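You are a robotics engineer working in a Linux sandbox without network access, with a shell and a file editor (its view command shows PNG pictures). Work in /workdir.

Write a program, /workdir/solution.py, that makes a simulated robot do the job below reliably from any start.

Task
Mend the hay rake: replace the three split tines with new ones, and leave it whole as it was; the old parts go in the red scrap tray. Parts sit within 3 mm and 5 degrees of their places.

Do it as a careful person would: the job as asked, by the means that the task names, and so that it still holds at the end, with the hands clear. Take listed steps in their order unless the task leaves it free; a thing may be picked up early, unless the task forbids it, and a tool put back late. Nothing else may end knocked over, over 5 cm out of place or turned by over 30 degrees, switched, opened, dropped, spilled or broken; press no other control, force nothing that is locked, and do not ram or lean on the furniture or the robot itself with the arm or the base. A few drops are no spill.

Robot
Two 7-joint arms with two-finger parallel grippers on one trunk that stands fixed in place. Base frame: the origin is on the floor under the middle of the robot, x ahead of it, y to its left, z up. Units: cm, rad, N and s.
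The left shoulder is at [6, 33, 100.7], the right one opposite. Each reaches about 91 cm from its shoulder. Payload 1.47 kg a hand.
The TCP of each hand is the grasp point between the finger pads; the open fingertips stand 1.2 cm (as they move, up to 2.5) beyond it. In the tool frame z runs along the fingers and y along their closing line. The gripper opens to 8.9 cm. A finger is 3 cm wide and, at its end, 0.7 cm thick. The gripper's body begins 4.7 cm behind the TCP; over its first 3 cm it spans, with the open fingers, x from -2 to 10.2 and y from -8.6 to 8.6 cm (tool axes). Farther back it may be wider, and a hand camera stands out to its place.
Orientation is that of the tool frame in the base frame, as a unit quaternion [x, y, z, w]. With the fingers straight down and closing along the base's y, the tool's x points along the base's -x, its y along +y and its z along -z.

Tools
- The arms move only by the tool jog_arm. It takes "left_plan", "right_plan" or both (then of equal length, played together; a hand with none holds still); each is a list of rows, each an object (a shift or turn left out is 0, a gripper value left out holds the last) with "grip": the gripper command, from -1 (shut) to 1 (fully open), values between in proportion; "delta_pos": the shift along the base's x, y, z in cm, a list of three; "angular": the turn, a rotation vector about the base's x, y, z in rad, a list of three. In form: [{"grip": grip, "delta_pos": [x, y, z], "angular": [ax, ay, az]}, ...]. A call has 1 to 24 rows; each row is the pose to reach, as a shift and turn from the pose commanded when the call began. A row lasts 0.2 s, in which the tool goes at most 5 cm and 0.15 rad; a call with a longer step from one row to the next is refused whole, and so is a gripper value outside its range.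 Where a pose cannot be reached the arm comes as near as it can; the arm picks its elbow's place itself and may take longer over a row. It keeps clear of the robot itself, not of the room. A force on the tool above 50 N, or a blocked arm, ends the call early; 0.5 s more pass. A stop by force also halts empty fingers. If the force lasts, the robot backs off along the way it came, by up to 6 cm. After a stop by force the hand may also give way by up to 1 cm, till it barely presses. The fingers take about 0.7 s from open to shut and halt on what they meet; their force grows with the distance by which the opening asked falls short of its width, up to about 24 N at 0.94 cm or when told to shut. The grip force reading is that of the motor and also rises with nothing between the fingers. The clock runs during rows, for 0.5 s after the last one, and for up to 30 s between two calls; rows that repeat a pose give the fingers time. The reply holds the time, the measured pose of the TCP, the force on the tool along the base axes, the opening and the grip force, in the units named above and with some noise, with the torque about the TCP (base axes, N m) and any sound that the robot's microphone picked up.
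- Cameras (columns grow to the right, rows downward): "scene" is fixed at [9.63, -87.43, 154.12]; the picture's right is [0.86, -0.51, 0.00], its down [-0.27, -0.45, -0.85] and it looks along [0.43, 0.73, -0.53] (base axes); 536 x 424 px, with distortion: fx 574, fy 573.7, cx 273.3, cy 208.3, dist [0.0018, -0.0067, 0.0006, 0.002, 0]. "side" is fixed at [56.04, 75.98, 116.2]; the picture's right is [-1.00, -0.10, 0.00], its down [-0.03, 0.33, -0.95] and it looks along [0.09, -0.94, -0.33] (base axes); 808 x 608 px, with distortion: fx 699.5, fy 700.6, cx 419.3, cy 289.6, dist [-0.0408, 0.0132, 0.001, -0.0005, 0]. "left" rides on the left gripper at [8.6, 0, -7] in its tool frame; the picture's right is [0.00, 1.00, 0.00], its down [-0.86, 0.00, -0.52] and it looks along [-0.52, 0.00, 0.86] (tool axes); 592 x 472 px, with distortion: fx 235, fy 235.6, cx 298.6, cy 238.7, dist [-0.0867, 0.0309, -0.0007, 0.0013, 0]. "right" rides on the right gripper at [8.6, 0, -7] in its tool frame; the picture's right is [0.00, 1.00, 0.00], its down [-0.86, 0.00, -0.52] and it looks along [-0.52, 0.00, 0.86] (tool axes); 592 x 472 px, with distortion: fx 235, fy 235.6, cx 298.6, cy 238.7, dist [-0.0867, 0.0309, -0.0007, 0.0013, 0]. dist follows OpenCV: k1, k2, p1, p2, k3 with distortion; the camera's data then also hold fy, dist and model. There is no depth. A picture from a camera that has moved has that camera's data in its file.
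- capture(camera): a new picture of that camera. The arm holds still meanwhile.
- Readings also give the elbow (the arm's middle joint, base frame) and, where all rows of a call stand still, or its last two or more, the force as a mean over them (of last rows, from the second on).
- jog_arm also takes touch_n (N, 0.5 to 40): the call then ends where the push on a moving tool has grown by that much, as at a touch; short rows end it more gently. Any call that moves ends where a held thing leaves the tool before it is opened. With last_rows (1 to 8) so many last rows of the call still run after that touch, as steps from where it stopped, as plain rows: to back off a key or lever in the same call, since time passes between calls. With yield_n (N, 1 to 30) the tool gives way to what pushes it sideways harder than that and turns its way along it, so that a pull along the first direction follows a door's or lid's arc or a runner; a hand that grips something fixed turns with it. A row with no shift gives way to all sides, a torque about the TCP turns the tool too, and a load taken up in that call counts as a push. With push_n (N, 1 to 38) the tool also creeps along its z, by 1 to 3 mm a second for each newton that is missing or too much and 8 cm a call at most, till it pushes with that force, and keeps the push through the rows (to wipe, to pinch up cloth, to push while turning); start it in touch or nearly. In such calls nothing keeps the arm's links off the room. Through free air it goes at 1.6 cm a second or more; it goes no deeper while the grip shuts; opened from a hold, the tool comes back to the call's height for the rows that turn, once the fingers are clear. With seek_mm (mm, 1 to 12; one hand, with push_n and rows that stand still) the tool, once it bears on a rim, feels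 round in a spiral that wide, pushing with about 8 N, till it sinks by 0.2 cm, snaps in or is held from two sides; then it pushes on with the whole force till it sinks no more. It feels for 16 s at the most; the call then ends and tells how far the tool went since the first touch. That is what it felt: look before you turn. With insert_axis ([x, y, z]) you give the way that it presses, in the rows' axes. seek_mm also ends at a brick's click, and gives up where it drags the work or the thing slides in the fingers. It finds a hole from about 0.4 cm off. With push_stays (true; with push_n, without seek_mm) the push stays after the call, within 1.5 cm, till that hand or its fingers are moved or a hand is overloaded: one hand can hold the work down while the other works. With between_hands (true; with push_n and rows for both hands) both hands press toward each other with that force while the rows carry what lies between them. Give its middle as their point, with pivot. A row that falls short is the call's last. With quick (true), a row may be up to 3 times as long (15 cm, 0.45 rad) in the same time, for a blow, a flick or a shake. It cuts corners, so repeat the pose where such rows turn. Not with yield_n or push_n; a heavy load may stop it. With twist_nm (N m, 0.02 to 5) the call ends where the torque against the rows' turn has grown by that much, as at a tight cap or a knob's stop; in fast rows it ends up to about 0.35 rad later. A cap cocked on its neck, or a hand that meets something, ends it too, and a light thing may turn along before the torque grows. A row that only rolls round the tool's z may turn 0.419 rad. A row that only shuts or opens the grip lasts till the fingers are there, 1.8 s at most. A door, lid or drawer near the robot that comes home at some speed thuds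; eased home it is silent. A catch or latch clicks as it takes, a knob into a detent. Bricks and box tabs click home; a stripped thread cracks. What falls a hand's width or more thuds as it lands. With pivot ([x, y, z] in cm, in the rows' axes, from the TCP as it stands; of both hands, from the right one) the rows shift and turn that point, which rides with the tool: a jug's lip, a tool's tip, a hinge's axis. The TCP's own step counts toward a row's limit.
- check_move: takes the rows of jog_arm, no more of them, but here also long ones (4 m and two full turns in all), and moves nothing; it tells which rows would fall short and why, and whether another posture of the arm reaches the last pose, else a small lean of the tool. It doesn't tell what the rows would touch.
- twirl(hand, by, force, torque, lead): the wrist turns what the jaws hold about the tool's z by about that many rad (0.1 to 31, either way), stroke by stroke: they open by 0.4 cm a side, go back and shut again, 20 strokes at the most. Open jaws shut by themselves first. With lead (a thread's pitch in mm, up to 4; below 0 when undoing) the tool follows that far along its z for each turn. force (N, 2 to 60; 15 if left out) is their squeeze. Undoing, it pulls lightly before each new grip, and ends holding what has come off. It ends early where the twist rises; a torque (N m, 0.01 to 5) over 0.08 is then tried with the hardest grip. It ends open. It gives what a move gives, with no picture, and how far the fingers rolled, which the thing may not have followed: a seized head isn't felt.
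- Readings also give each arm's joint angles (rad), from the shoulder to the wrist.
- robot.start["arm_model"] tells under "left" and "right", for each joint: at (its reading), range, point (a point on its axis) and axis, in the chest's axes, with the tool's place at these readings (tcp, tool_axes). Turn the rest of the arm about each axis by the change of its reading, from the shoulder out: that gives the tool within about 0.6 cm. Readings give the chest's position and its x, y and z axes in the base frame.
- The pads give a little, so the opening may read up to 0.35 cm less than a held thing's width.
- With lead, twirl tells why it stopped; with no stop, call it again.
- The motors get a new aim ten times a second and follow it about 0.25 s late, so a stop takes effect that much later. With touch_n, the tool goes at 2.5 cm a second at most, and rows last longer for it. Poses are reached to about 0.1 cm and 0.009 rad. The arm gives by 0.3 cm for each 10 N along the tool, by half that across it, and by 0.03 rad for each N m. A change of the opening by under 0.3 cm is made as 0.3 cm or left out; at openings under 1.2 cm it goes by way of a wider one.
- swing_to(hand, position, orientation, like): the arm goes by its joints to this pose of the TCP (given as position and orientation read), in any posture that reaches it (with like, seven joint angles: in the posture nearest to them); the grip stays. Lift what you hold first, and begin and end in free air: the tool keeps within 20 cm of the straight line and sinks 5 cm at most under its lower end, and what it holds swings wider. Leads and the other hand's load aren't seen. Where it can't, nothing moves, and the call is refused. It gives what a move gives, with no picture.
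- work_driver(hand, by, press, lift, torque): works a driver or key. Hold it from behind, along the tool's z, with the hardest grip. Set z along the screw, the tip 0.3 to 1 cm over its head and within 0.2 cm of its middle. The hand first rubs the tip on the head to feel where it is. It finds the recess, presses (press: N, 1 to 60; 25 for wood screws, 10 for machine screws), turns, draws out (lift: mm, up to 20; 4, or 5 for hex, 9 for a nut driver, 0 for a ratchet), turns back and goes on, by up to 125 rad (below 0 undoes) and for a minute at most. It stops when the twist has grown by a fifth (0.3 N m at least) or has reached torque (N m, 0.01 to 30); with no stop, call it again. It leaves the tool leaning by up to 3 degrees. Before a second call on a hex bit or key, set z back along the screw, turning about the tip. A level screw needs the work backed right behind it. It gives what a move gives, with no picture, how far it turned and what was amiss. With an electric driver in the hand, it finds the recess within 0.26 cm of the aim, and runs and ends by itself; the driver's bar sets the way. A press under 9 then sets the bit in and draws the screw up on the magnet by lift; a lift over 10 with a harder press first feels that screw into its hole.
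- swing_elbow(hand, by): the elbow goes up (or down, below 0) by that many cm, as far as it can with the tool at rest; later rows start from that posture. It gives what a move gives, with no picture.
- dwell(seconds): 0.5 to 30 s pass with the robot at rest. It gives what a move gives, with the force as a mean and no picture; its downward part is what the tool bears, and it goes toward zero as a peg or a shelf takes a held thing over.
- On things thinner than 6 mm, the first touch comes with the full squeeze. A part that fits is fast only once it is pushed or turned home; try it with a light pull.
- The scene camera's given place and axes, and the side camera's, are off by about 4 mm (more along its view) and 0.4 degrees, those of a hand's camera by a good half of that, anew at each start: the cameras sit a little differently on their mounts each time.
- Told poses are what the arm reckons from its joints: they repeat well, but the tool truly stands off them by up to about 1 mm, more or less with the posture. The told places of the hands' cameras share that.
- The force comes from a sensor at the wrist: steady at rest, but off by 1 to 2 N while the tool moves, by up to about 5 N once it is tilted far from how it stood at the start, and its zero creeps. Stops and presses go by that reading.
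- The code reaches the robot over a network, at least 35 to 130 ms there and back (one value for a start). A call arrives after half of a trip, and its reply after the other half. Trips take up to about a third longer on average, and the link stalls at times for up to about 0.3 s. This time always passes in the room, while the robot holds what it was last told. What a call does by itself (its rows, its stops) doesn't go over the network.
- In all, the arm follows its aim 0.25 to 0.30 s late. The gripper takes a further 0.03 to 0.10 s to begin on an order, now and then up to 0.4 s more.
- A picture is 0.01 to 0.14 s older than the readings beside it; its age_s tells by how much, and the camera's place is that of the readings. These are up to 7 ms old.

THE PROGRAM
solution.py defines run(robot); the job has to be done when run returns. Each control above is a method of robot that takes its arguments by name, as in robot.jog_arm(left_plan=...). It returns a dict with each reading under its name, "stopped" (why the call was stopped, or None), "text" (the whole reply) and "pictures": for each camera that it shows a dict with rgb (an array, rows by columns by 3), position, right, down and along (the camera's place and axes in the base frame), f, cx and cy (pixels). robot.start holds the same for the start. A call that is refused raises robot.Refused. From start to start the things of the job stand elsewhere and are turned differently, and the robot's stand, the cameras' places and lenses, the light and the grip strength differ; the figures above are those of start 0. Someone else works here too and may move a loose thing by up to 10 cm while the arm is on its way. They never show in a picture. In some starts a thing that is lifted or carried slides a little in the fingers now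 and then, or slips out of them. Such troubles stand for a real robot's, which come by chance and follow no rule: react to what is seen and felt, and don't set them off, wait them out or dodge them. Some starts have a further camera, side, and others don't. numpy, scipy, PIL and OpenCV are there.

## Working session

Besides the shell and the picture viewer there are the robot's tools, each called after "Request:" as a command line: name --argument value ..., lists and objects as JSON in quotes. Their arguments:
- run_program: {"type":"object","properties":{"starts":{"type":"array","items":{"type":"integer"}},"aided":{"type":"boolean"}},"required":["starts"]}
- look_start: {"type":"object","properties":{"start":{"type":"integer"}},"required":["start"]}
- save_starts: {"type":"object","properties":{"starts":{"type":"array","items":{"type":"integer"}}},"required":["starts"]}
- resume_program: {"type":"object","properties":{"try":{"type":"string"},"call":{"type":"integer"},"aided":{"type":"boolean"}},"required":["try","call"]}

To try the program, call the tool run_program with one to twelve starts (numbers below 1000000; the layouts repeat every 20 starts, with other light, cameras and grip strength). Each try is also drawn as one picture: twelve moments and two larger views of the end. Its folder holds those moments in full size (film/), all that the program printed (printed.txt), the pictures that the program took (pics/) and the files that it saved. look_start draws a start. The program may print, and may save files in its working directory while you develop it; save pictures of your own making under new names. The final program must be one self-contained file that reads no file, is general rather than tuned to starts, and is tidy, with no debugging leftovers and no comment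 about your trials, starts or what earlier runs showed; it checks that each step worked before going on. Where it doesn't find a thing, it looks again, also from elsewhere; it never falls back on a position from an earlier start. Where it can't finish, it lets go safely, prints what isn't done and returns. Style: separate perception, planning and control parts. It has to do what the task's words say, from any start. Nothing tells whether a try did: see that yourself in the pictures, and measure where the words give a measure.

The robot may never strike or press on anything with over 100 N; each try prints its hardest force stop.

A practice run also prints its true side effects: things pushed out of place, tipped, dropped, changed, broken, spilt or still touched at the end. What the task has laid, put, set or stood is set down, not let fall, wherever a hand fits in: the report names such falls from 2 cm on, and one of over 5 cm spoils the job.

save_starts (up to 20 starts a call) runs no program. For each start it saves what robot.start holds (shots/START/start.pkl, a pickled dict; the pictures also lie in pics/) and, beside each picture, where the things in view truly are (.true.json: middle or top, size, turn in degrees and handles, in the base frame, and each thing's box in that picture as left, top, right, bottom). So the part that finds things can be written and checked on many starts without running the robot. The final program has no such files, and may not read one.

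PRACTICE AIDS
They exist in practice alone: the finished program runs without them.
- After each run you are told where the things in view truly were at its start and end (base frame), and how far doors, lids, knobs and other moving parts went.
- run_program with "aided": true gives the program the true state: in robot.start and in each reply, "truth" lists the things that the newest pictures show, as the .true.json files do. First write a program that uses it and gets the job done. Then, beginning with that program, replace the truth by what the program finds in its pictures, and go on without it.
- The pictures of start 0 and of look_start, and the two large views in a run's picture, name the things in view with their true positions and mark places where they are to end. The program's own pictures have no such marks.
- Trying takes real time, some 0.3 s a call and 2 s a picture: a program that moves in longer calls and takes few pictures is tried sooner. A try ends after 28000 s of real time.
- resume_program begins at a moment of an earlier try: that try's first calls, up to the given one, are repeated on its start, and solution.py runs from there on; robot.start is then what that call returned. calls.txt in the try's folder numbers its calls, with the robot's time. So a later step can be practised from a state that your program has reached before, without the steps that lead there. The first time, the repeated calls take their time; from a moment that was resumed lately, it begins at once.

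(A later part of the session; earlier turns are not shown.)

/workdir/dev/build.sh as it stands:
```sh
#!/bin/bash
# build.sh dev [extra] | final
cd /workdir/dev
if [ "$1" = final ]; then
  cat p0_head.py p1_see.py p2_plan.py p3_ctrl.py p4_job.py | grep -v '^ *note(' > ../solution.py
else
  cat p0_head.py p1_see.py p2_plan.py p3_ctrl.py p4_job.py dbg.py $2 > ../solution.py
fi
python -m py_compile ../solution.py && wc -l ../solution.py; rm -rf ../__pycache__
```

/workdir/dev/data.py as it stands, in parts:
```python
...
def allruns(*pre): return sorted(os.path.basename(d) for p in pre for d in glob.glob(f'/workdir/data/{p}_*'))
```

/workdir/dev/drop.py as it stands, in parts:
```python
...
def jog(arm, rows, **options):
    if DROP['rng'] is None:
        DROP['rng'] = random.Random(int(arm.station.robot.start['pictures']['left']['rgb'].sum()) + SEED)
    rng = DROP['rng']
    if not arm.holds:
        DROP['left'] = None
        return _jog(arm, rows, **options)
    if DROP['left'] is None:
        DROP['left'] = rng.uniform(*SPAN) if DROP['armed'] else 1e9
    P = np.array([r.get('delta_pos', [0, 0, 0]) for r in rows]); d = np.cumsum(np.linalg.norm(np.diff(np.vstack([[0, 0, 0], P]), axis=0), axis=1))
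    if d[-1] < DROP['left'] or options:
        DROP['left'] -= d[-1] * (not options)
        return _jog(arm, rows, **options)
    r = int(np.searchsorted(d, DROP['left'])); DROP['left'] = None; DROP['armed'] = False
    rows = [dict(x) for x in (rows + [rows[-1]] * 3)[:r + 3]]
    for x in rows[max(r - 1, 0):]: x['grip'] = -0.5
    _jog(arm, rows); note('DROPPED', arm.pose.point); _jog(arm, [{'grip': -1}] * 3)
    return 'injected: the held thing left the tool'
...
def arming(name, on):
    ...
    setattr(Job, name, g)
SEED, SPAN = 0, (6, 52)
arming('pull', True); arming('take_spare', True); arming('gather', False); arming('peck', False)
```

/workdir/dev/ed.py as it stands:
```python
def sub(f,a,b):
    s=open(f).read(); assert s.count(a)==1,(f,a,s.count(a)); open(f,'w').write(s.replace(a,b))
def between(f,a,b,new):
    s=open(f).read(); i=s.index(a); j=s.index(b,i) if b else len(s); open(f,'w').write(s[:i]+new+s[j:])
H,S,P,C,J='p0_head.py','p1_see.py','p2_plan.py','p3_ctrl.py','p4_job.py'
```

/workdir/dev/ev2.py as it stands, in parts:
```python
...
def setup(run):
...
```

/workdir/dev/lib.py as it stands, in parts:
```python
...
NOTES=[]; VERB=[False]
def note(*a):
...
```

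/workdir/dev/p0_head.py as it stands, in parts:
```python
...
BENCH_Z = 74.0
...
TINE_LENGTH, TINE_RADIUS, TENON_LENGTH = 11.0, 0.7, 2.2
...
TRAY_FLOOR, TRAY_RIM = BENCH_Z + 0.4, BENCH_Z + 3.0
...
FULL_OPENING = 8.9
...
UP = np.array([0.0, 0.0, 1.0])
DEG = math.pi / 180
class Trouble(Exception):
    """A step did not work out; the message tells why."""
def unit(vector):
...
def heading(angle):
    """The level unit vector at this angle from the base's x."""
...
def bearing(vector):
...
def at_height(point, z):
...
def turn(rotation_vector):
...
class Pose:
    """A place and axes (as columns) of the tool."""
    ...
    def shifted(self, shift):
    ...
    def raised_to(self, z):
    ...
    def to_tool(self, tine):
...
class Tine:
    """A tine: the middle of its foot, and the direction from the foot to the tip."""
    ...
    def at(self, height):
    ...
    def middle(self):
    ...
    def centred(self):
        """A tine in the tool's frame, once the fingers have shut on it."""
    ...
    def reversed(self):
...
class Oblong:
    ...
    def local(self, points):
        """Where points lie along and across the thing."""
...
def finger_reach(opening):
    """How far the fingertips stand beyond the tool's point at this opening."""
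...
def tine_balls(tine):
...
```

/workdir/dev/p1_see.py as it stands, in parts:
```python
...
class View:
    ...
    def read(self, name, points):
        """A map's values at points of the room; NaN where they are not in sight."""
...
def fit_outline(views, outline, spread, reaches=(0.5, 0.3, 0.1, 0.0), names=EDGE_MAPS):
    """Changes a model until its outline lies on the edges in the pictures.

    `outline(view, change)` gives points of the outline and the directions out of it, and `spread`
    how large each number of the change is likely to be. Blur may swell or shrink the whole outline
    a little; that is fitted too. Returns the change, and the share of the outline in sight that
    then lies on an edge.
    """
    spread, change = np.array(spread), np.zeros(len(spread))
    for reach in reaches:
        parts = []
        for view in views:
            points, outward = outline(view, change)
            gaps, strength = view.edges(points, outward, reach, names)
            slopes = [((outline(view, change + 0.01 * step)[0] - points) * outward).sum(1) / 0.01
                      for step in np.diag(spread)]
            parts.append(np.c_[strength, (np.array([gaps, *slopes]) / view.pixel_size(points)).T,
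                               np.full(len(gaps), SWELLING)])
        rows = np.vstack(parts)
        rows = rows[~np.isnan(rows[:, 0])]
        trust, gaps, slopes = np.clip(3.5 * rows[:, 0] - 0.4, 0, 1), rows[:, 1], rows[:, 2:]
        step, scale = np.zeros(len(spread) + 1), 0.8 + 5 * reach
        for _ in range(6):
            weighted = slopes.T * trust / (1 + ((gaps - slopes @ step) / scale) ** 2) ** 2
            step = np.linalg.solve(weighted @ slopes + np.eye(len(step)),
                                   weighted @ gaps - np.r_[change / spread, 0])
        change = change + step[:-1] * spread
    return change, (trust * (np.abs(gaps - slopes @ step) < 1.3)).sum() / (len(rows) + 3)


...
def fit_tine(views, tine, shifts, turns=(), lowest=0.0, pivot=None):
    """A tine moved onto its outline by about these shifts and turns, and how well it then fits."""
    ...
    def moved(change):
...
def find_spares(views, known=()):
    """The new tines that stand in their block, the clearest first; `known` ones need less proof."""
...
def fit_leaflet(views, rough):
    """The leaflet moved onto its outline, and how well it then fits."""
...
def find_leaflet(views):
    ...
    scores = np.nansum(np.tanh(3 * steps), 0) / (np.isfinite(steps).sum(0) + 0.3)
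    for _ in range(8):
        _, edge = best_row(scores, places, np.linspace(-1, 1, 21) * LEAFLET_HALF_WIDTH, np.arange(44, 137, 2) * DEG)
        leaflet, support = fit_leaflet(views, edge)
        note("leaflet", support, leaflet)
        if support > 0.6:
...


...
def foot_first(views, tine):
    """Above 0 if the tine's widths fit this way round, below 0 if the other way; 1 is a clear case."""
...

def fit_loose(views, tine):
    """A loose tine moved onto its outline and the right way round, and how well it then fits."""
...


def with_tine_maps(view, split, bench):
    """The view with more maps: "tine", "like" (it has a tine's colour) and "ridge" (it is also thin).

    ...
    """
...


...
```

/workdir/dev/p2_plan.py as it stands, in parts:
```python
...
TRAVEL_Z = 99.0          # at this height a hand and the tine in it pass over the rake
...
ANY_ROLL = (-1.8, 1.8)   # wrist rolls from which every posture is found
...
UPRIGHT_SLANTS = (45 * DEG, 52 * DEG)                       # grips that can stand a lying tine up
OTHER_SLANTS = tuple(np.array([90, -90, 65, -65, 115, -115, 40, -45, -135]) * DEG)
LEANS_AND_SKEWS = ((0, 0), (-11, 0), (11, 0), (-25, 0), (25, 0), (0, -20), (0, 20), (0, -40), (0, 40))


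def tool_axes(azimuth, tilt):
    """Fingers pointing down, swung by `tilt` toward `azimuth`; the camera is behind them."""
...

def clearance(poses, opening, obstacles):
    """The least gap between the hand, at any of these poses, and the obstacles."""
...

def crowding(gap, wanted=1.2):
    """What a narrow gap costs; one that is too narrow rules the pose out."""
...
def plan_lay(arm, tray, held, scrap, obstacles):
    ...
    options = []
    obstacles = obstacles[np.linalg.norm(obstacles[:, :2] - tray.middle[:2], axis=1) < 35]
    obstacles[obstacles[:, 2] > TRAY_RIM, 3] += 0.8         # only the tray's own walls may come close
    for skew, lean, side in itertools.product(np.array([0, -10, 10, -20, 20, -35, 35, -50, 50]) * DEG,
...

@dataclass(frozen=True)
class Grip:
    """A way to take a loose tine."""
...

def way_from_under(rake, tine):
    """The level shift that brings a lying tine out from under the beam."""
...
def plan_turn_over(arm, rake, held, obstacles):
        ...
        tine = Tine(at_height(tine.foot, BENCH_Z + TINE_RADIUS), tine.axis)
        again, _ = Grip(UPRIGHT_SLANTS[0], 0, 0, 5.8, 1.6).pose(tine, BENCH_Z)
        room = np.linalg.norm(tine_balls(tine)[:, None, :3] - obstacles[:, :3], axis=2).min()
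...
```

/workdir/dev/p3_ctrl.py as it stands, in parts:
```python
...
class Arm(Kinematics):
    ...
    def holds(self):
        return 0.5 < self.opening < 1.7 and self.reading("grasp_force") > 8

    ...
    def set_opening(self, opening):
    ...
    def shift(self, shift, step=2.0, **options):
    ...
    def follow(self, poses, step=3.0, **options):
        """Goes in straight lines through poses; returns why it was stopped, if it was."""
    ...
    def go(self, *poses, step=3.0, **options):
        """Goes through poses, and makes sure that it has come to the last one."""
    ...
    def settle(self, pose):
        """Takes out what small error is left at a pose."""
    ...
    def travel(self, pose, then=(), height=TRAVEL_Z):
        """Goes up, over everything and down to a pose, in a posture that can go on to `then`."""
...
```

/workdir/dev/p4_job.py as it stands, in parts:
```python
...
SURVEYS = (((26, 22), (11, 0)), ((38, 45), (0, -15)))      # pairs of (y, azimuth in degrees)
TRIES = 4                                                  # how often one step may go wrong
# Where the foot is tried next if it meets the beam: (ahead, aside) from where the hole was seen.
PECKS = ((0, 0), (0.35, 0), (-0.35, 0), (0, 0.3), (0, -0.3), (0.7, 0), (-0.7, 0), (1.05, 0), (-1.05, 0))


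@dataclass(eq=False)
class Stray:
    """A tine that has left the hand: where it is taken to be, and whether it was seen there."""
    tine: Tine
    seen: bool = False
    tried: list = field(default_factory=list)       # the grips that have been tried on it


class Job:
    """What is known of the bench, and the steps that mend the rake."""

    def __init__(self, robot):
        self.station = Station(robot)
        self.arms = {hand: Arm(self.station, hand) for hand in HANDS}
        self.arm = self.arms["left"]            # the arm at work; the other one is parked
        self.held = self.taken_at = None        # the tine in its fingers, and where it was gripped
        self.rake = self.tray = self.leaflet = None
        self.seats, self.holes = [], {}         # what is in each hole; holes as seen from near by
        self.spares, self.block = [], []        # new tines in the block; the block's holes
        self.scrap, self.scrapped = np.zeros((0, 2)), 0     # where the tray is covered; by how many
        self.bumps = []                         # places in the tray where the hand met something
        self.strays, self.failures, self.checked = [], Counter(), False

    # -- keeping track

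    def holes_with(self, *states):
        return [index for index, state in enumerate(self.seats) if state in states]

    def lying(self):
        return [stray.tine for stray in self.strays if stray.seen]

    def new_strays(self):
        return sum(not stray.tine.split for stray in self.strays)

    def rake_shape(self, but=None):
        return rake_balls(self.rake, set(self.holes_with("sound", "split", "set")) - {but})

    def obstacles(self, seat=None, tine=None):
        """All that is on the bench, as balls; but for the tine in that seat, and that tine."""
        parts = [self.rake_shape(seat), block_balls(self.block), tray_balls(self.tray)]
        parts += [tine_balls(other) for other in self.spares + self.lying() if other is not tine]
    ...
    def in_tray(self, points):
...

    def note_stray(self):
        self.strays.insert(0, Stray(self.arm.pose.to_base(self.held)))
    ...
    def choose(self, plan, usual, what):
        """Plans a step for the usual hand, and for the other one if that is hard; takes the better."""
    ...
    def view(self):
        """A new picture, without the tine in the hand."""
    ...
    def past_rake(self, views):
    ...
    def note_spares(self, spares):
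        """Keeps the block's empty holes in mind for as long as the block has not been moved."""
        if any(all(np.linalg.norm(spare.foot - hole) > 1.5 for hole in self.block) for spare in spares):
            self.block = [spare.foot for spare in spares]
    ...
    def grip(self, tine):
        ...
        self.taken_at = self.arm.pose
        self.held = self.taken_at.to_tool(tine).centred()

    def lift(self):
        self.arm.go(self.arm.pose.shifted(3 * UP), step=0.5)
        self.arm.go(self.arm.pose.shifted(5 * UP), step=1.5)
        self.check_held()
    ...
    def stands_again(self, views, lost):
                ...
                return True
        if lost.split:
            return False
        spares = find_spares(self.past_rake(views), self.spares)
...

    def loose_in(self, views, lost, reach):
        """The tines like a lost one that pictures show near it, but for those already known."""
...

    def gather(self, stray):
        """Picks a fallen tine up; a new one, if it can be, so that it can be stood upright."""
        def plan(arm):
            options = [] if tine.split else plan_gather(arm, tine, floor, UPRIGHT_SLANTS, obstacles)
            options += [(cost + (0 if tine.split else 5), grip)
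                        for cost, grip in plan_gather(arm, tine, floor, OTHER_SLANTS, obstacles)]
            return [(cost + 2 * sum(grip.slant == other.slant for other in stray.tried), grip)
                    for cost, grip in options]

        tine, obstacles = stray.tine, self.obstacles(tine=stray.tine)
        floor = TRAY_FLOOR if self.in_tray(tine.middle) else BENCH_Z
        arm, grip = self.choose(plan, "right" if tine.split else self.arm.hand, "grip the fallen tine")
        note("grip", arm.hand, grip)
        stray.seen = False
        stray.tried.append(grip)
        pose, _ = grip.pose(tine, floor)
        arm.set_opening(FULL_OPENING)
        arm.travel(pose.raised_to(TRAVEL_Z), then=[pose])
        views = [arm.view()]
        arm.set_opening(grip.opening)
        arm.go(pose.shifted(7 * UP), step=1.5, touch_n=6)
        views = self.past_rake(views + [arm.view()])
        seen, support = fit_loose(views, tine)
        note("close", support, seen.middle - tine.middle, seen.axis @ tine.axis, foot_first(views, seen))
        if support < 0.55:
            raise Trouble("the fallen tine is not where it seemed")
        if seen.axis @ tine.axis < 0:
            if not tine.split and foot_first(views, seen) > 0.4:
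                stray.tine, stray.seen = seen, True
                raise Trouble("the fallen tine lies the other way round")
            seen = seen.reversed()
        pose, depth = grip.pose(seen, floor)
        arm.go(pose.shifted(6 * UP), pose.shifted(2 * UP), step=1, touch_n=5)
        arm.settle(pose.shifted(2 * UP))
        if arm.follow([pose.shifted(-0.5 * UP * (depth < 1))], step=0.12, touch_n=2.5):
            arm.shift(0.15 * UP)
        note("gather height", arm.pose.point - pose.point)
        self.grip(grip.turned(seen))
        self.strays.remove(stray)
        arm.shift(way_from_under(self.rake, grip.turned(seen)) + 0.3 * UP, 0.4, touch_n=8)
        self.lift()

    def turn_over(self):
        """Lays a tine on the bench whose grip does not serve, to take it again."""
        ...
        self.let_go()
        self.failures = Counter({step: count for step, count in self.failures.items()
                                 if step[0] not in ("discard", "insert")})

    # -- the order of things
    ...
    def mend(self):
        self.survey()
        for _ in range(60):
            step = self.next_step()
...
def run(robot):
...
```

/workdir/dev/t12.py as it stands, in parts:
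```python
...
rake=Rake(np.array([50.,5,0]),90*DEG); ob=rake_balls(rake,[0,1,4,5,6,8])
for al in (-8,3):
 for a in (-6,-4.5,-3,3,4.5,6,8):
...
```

View /workdir/view/m.png

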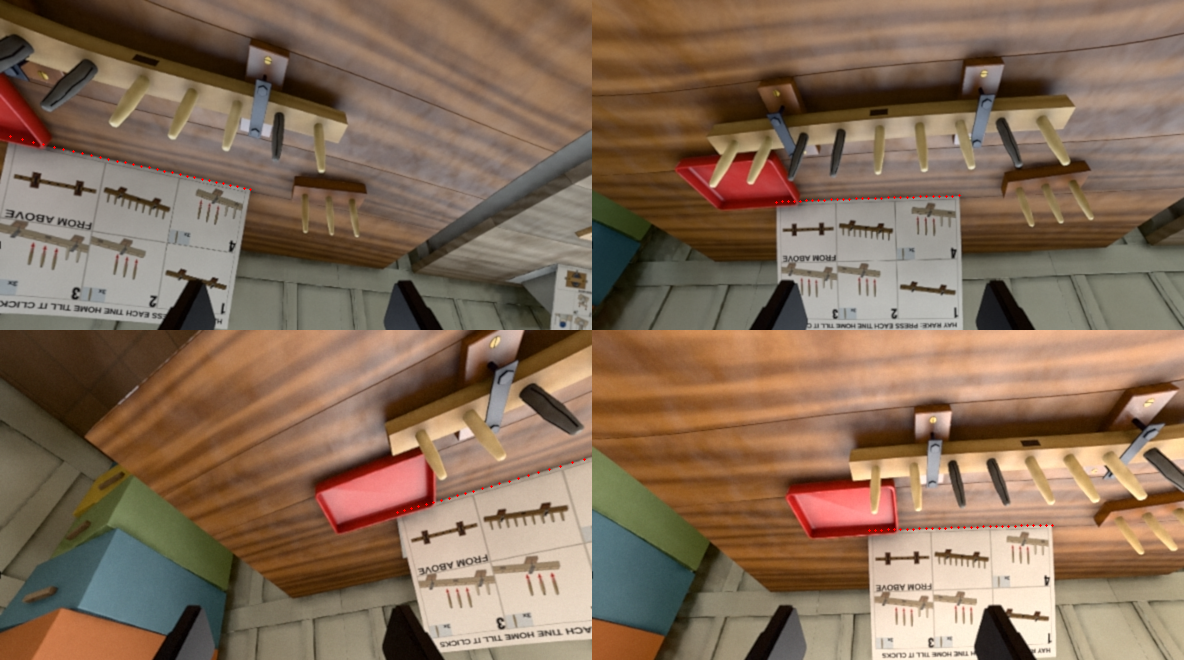

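```bash
cd /workdir/dev; export OMP_NUM_THREADS=1 OPENBLAS_NUM_THREADS=1; python - <<'E'
from ed import *
sub(S,'''    for _ in range(8):
        _, edge = best_row''','''    for _ in range(6):
        _, edge = best_row''')
sub(S,'''        leaflet, support = fit_leaflet(views, edge)
''','''        leaflet, support = max((fit_leaflet(views, edge.moved(shift * edge.along)) for shift in (0, -5, 5, -10, 10)),
                               key=lambda fit: fit[1])
''')
between(S,'def fit_loose','def with_tine_maps','''def fit_loose(views, tine, floor=BENCH_Z):
    """A loose tine moved onto its outline and the right way round, and how well it then fits."""
    if abs(tine.axis[2]) < 0.08 and tine.middle[2] < floor + TINE_RADIUS + 0.5:
        axis = heading(bearing(tine.axis))
        tine = Tine(at_height(tine.foot, floor + TINE_RADIUS), axis, tine.split)
        tine, support = fit_tine(views, tine, 0.5 * np.eye(3)[:2], 0.1 * UP)
    else:
        side = unit(np.cross(UP, tine.axis) + 1e-6)
        tine, support = fit_tine(views, tine, 0.5 * np.eye(3), [0.1 * side, 0.1 * np.cross(tine.axis, side)])
    return (tine if foot_first(views, tine) > 0 else tine.reversed()), support


''')
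sub(C,'0.5 < self.opening < 1.7','0.5 < self.opening < 2.0')
between(P,'@dataclass(frozen=True)\nclass Grip','def way_from_under','''@dataclass
class Grip:
    """A way to take a loose tine."""
    slant: float        # the angle from the tine to the fingers
    lean: float         # the hand's roll round the tine
    height: float       # where the fingers meet it, from its foot
    opening: float

    def pose(self, tine, floor):
        """The hand's pose, and how far the fingertips then reach past the tine's axis."""
        under = turn(self.lean * tine.axis) @ unit(tine.axis * tine.axis[2] - UP)
        ahead = math.copysign(1, self.slant) * under
        axes = np.array([ahead, np.cross(tine.axis, ahead), tine.axis]).T @ tool_axes(0, self.slant)
        corner = np.array([1.5 * np.clip(4 * under @ axes[:, 0], -1, 1), 0, finger_reach(2 * TINE_RADIUS)])
        point = tine.at(self.height) - axes @ corner
        lowest = point[2] + corner[2] * axes[2, 2] - np.abs(axes[2, :2]) @ (1.5, self.opening / 2 + 0.7)
        depth = min(1.4, (lowest - floor - 0.12) / -under[2])
        return Pose(point + depth * under, axes), depth


@dataclass
class Roll:
    """A way to roll a lying tine under the fingertips, away from what leaves no room to grip it."""
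    side: float         # 1 or -1: to its left or right
    slant: float        # how far the hand leans that way
    length: float       # how far the tine goes; the hand goes twice as far
    opening: float = 1.5

    def direction(self, tine):
        return self.side * unit(np.cross(UP, tine.axis))

    def pose(self, tine, floor):
        """The hand's pose as the fingertips come to bear on the tine, and how far they reach past its axis."""
        axes = tool_axes(bearing(-self.direction(tine)), self.slant)
        contact = np.array([self.length - 1.2, 0, finger_reach(self.opening) + TINE_RADIUS])
        return Pose(at_height(tine.at(4.7), floor + TINE_RADIUS) - axes @ contact, axes), -TINE_RADIUS

    def stroke(self, tine):
        return self.length * ((1 + math.cos(self.slant)) * self.direction(tine) - math.sin(self.slant) * UP)


def descent_cost(way, tine, floor, obstacles):
    pose = way.pose(tine, floor)[0]
    return crowding(clearance([pose.shifted(rise * UP) for rise in (0, 2, 5, 9)], way.opening, obstacles), 0.8)


def plan_gather(arm, tine, floor, slants, obstacles):
    """Grips for a loose tine at these slants, as (cost, grip)."""
    options = []
    for slant, lean in itertools.product(slants, np.array([0, -11, 11, -25, 25]) * DEG):
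        strain = None
        for height, opening in itertools.product((0.6, 3.2, 4.8, 5.8, 6.8, 8.3), (3.0, 2.2)):
            grip = Grip(slant, lean, height, opening)
            pose, depth = grip.pose(tine, floor)
            if depth < 0.2 or (slant in UPRIGHT_SLANTS and (depth < 0.5 or not 5 < height < 7)):
                continue
            cost = descent_cost(grip, tine, floor, obstacles)
            if cost < math.inf:
                strain = arm.strain(pose, ANY_ROLL) if strain is None else strain
                options.append((cost + strain + 2 * abs(lean) + abs(math.cos(slant)) + 4 * max(0, 0.55 - depth)
                                + 0.1 * (height - 5.5) ** 2 + 0.5 * (3 - opening), grip))
    return options


def plan_roll(arm, tine, floor, obstacles):
    """Ways to roll a lying tine toward the side that has more room, as (cost, roll)."""
    def room(side):
        line = tine_balls(tine)[:, None, :2] + 3 * Roll(side, 0, 0).direction(tine)[:2]
        return np.linalg.norm(line - obstacles[:, :2], axis=2).min(1).mean()

    options = []
    for slant, length in itertools.product(np.array([0, 10, 18]) * DEG, (2.3, 1.8, 1.3, 0.8, 0.4)):
        roll = Roll(max((-1, 1), key=room), slant, length)
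        cost = descent_cost(roll, tine, floor, obstacles) if abs(tine.axis[2]) < 0.08 else math.inf
        pose = roll.pose(tine, floor)[0]
        cost += crowding(clearance([pose.shifted(roll.stroke(tine))], roll.opening, obstacles), 0.8)
        if cost < math.inf:
            options.append((cost / 3 + 2 * slant + 2.3 - length + arm.strain(pose, ANY_ROLL), roll))
    return options


''')
sub(P,'LEANS_AND_SKEWS = ((0, 0), (-11, 0), (11, 0), (-25, 0), (25, 0), (0, -20), (0, 20), (0, -40), (0, 40))\n','')
sub(P,'40, -45, -135]','-45, -135]')
sub(P,'Grip(UPRIGHT_SLANTS[0], 0, 0, 5.8, 1.6)','Grip(UPRIGHT_SLANTS[0], 0, 5.8, 3.0)')
sub(P,'''    obstacles = obstacles[np.linalg.norm(obstacles[:, :2] - tray.middle[:2], axis=1) < 35]
''','''    obstacles = within(obstacles, tray.middle, 35)
''')
sub(P,'''def clearance(poses''','''def within(obstacles, point, reach):
    return obstacles[np.linalg.norm(obstacles[:, :2] - point[:2], axis=1) < reach]


def clearance(poses''')
between(J,'    def gather(self','    def turn_over','''    def gather(self, stray):
        """Picks a fallen tine up, or else rolls it into the open.

        A new one is gripped, if it can be, so that it can be stood upright.
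        """
        def plan(arm):
            options = [] if tine.split else plan_gather(arm, tine, floor, UPRIGHT_SLANTS, obstacles)
            options += [(cost + detour, way) for cost, way in plan_gather(arm, tine, floor, OTHER_SLANTS, obstacles)]
            options = [(cost + 2 * stray.tried.count(way.slant), way) for cost, way in options]
            return options + [(cost + detour + 2.5, way) for cost, way in plan_roll(arm, tine, floor, obstacles)
                              if len(stray.tried) < 2 * TRIES]

        tine, obstacles = stray.tine, within(self.obstacles(tine=stray.tine), stray.tine.middle, 35)
        floor, detour = TRAY_FLOOR if self.in_tray(tine.middle) else BENCH_Z, 0 if tine.split else 5
        arm, way = self.choose(plan, "right" if tine.split else self.arm.hand, "grip the fallen tine")
        note("grip", arm.hand, way)
        stray.seen = False
        stray.tried.append(way.slant)
        tine = self.close_in(stray, way, floor)
        pose, depth = way.pose(tine, floor)
        arm.go(pose.shifted(6 * UP), pose.shifted(2 * UP), step=1, touch_n=5)
        arm.settle(pose.shifted(2 * UP))
        touched = arm.follow([pose.shifted(-0.5 * UP * (depth < 1))], step=0.12, touch_n=2.5)
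        note("gather height", arm.pose.point - pose.point)
        if isinstance(way, Roll):
            arm.shift(way.stroke(tine), 0.2, push_n=4)
            arm.shift(UP, 0.15)
            arm.go(arm.pose.raised_to(TRAVEL_Z))
            return
        if touched:
            arm.shift(0.12 * UP)
        self.grip(tine)
        self.strays.remove(stray)
        arm.shift(way_from_under(self.rake, tine) + 0.3 * UP, 0.4, touch_n=8)
        self.lift()

    def close_in(self, stray, way, floor):
        """Comes down to a little above a fallen tine; returns it as it is seen from there."""
        arm, tine = self.arm, stray.tine
        pose, _ = way.pose(tine, floor)
        arm.set_opening(FULL_OPENING)
        arm.travel(pose.raised_to(TRAVEL_Z), then=[pose])
        views = [arm.view()]
        arm.set_opening(way.opening)
        arm.go(pose.shifted(7 * UP), step=1.5, touch_n=6)
        views = self.past_rake(views + [arm.view()])
        seen, support = fit_loose(views, tine, floor)
        note("close", support, seen.middle - tine.middle, seen.axis @ tine.axis, foot_first(views, seen))
        if support < 0.55:
            raise Trouble("the fallen tine is not where it seemed")
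        if seen.axis @ tine.axis < 0 and not tine.split and foot_first(views, seen) > 0.4:
            stray.tine, stray.seen = seen, True
            raise Trouble("the fallen tine lies the other way round")
        return seen if seen.axis @ tine.axis > 0 else seen.reversed()

''')
sub(J,'# the grips that have been tried on it','# the slants at which the hand has gone at it')
sub(J,'''        self.failures = Counter({step: count for step, count in self.failures.items()
                                 if step[0] not in ("discard", "insert")})
''','')
sub(J,'''        self.held = self.taken_at.to_tool(tine).centred()
''','''        self.held = self.taken_at.to_tool(tine).centred()
        for step in self.failures:              # what went wrong in an earlier grip counts no more
            if step[0] in ("discard", "insert", "turn_over"):
                self.failures[step] = 0
''')
sub(J,"PECKS = ((0, 0), (0.35, 0), (-0.35, 0), (0, 0.3), (0, -0.3), (0.7, 0), (-0.7, 0), (1.05, 0), (-1.05, 0))",
      "PECKS = ((0, 0), (-0.3, 0), (0.4, 0), (0.1, 0.3), (0.1, -0.3), (0.8, 0), (-0.6, 0), (1.2, 0), (-0.95, 0))")
E
sed -i 's/; o2=plan_gather(A\[.left.\],t,74,OTHER_SLANTS,ob)/; o2=plan_gather(A["left"],t,74,OTHER_SLANTS,ob); o1=plan_roll(A["left"],t,74,ob)/; /^for x in/,+1d; s/for al in (-8,3)/for al in (3,)/' t12.py; python t12.py; cat > t16.py <<'E'
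from lib import *
from ev2 import setup
from multiprocessing import Pool
def one(run):
    C,err,rake,leaf=setup(run); T=[t for m in C for t in m['truth'] if 'leaflet' in t['name']]
    return run[9:],round(float(NOTES[-1][1]),2),leaf and T and leaf.local(T[0]['centre']).round(1).tolist()
if __name__=='__main__': print(Pool(2).map(one,allruns('009','010','011')))
E
python t16.py
```

```text
3 -6 ['0.9/4.0', '1.1/3.4', 'inf/0.0', '3.0/0.5', '0.9/3.8', '0.7/3.0', 'inf/0.2', '2.9/0.5'] 0.6
3 -4.5 ['1.1/8.2', '2.3/4.6', 'inf/0.5', '4.4/1.3', '1.2/inf', '2.3/3.6', 'inf/0.6', '4.2/1.0'] 0.4
3 -3 ['2.6/inf', 'inf/6.6', 'inf/1.1', 'inf/3.6', '2.7/inf', 'inf/6.3', 'inf/2.2', '5.2/2.9'] 0.3
3 3 ['2.2/inf', '3.1/4.5', 'inf/2.4', 'inf/4.2', '2.2/inf', 'inf/6.4', 'inf/1.2', 'inf/3.5'] 0.2
3 4.5 ['0.7/inf', '2.1/2.5', 'inf/0.6', '3.3/1.1', '0.7/inf', '2.3/3.4', 'inf/0.5', '3.1/1.3'] 0.3
3 6 ['0.4/3.9', '0.8/1.9', 'inf/0.2', '0.8/1.0', '0.4/3.3', '1.0/1.9', 'inf/0.1', '2.2/0.6'] 0.3
3 8 ['0.1/0.4', '0.5/0.5', '0.0/0.4', '0.1/0.2', '0.1/0.4', '0.5/0.1', '0.7/0.1', '0.4/0.6'] 0.4
[('0', 0.8, [-0.1, 9.4]), ('39', 0.85, [0.1, 10.0]), ('42', 0.82, [0.1, 9.3]), ('43', 0.81, [0.1, 9.5]), ('45', 0.77, [-0.1, 9.1]), ('46', 0.89, [0.1, 9.5]), ('47', 0.92, [0.1, 9.7]), ('49', 0.88, [0.1, 9.4]), ('50', 0.88, [0.0, 9.7]), ('51', 0.81, [-0.1, 9.7]), ('53', 0.84, [-0.1, 9.0]), ('57', 0.8, [-0.1, 9.2]), ('51', 0.82, [-0.1, 9.7]), ('53', 0.85, [-0.1, 9.1]), ('60', 0.91, [0.2, 9.8]), ('64', 0.82, [0.3, 10.0]), ('68', 0.85, [0.1, 9.5]), ('72', 0.78, [0.3, 9.6]), ('81', 0.87, [-0.2, 9.4]), ('82', 0.84, [0.1, 9.2]), ('83', 0.85, [0.1, 9.4]), ('85', 0.92, [0.0, 9.5]), ('86', 0.76, [-0.1, 9.3]), ('87', 0.88, [0.0, 9.7]), ('89', 0.8, [0.0, 9.1]), ('90', 0.88, [0.3, 9.3])]
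```

```bash
cd /workdir/dev; python - <<'E'
from ed import *
between(J,'        if lost.split:\n            return False','    def loose_in','''        spares = [] if lost.split else find_spares(self.past_rake(views), self.spares)
        spares = [spare for spare in spares if self.in_block(spare)]
        if not spares or len(spares) + self.new_strays() <= len(self.holes_with("nothing", "split")):
            return False
        self.spares = spares
        return True

''')
sub(J,'''        if any(all(np.linalg.norm(spare.foot - hole) > 1.5 for hole in self.block) for spare in spares):''','''        if not all(map(self.in_block, spares)):''')
sub(J,'''    def note_stray(self''','''    def in_block(self, tine):
        return any(np.linalg.norm(tine.foot - hole) < 1.5 for hole in self.block)

    def note_stray(self''')
sub(J,'for _ in range(60):','for _ in range(MOST_STEPS):')
sub(J,'''TRIES = 4                                                  # how often one step may go wrong
''','''TRIES, MOST_STEPS = 4, 70                                  # how often one step may fail; steps in all
''')
s=open('drop.py').read().replace("(rows + [rows[-1]] * 3)[:r + 3]]","(rows + [rows[-1]] * 3)[:min(r + 3, 24)]]").replace("SEED, SPAN = 0, (6, 52)","SEED, SPAN = 1, (12, 50)")
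s=s.replace("arming('pull', True)","arming('pull', False)")
s+='''
_plan_roll = plan_roll
_gather = Job.gather
FORCE = [False]
def plan_roll(*a): return [(c - 9 * FORCE[0], w) for c, w in _plan_roll(*a)]
def gather(self, stray):
    FORCE[0] = not stray.tried and not hasattr(self, 'rolled'); self.rolled = True
    return _gather(self, stray)
Job.gather = gather
_survey = Job.survey
def survey(self):
    _survey(self)
    rng = random.Random(int(self.tray.middle[0] * 1000))
    self.tray = self.tray.moved((rng.uniform(-2, 5), rng.choice((-8, 8)), rng.uniform(-0.3, 0.3)))
    d = np.array([rng.uniform(-1, 5), rng.uniform(-9, 9), 0])
    self.note_spares([Tine(t.foot + d, UP) for t in self.spares])
Job.survey = survey
'''
open('drop2.py','w').write(s)
E
./build.sh dev drop2.py
```

```text
1863 ../solution.py
```

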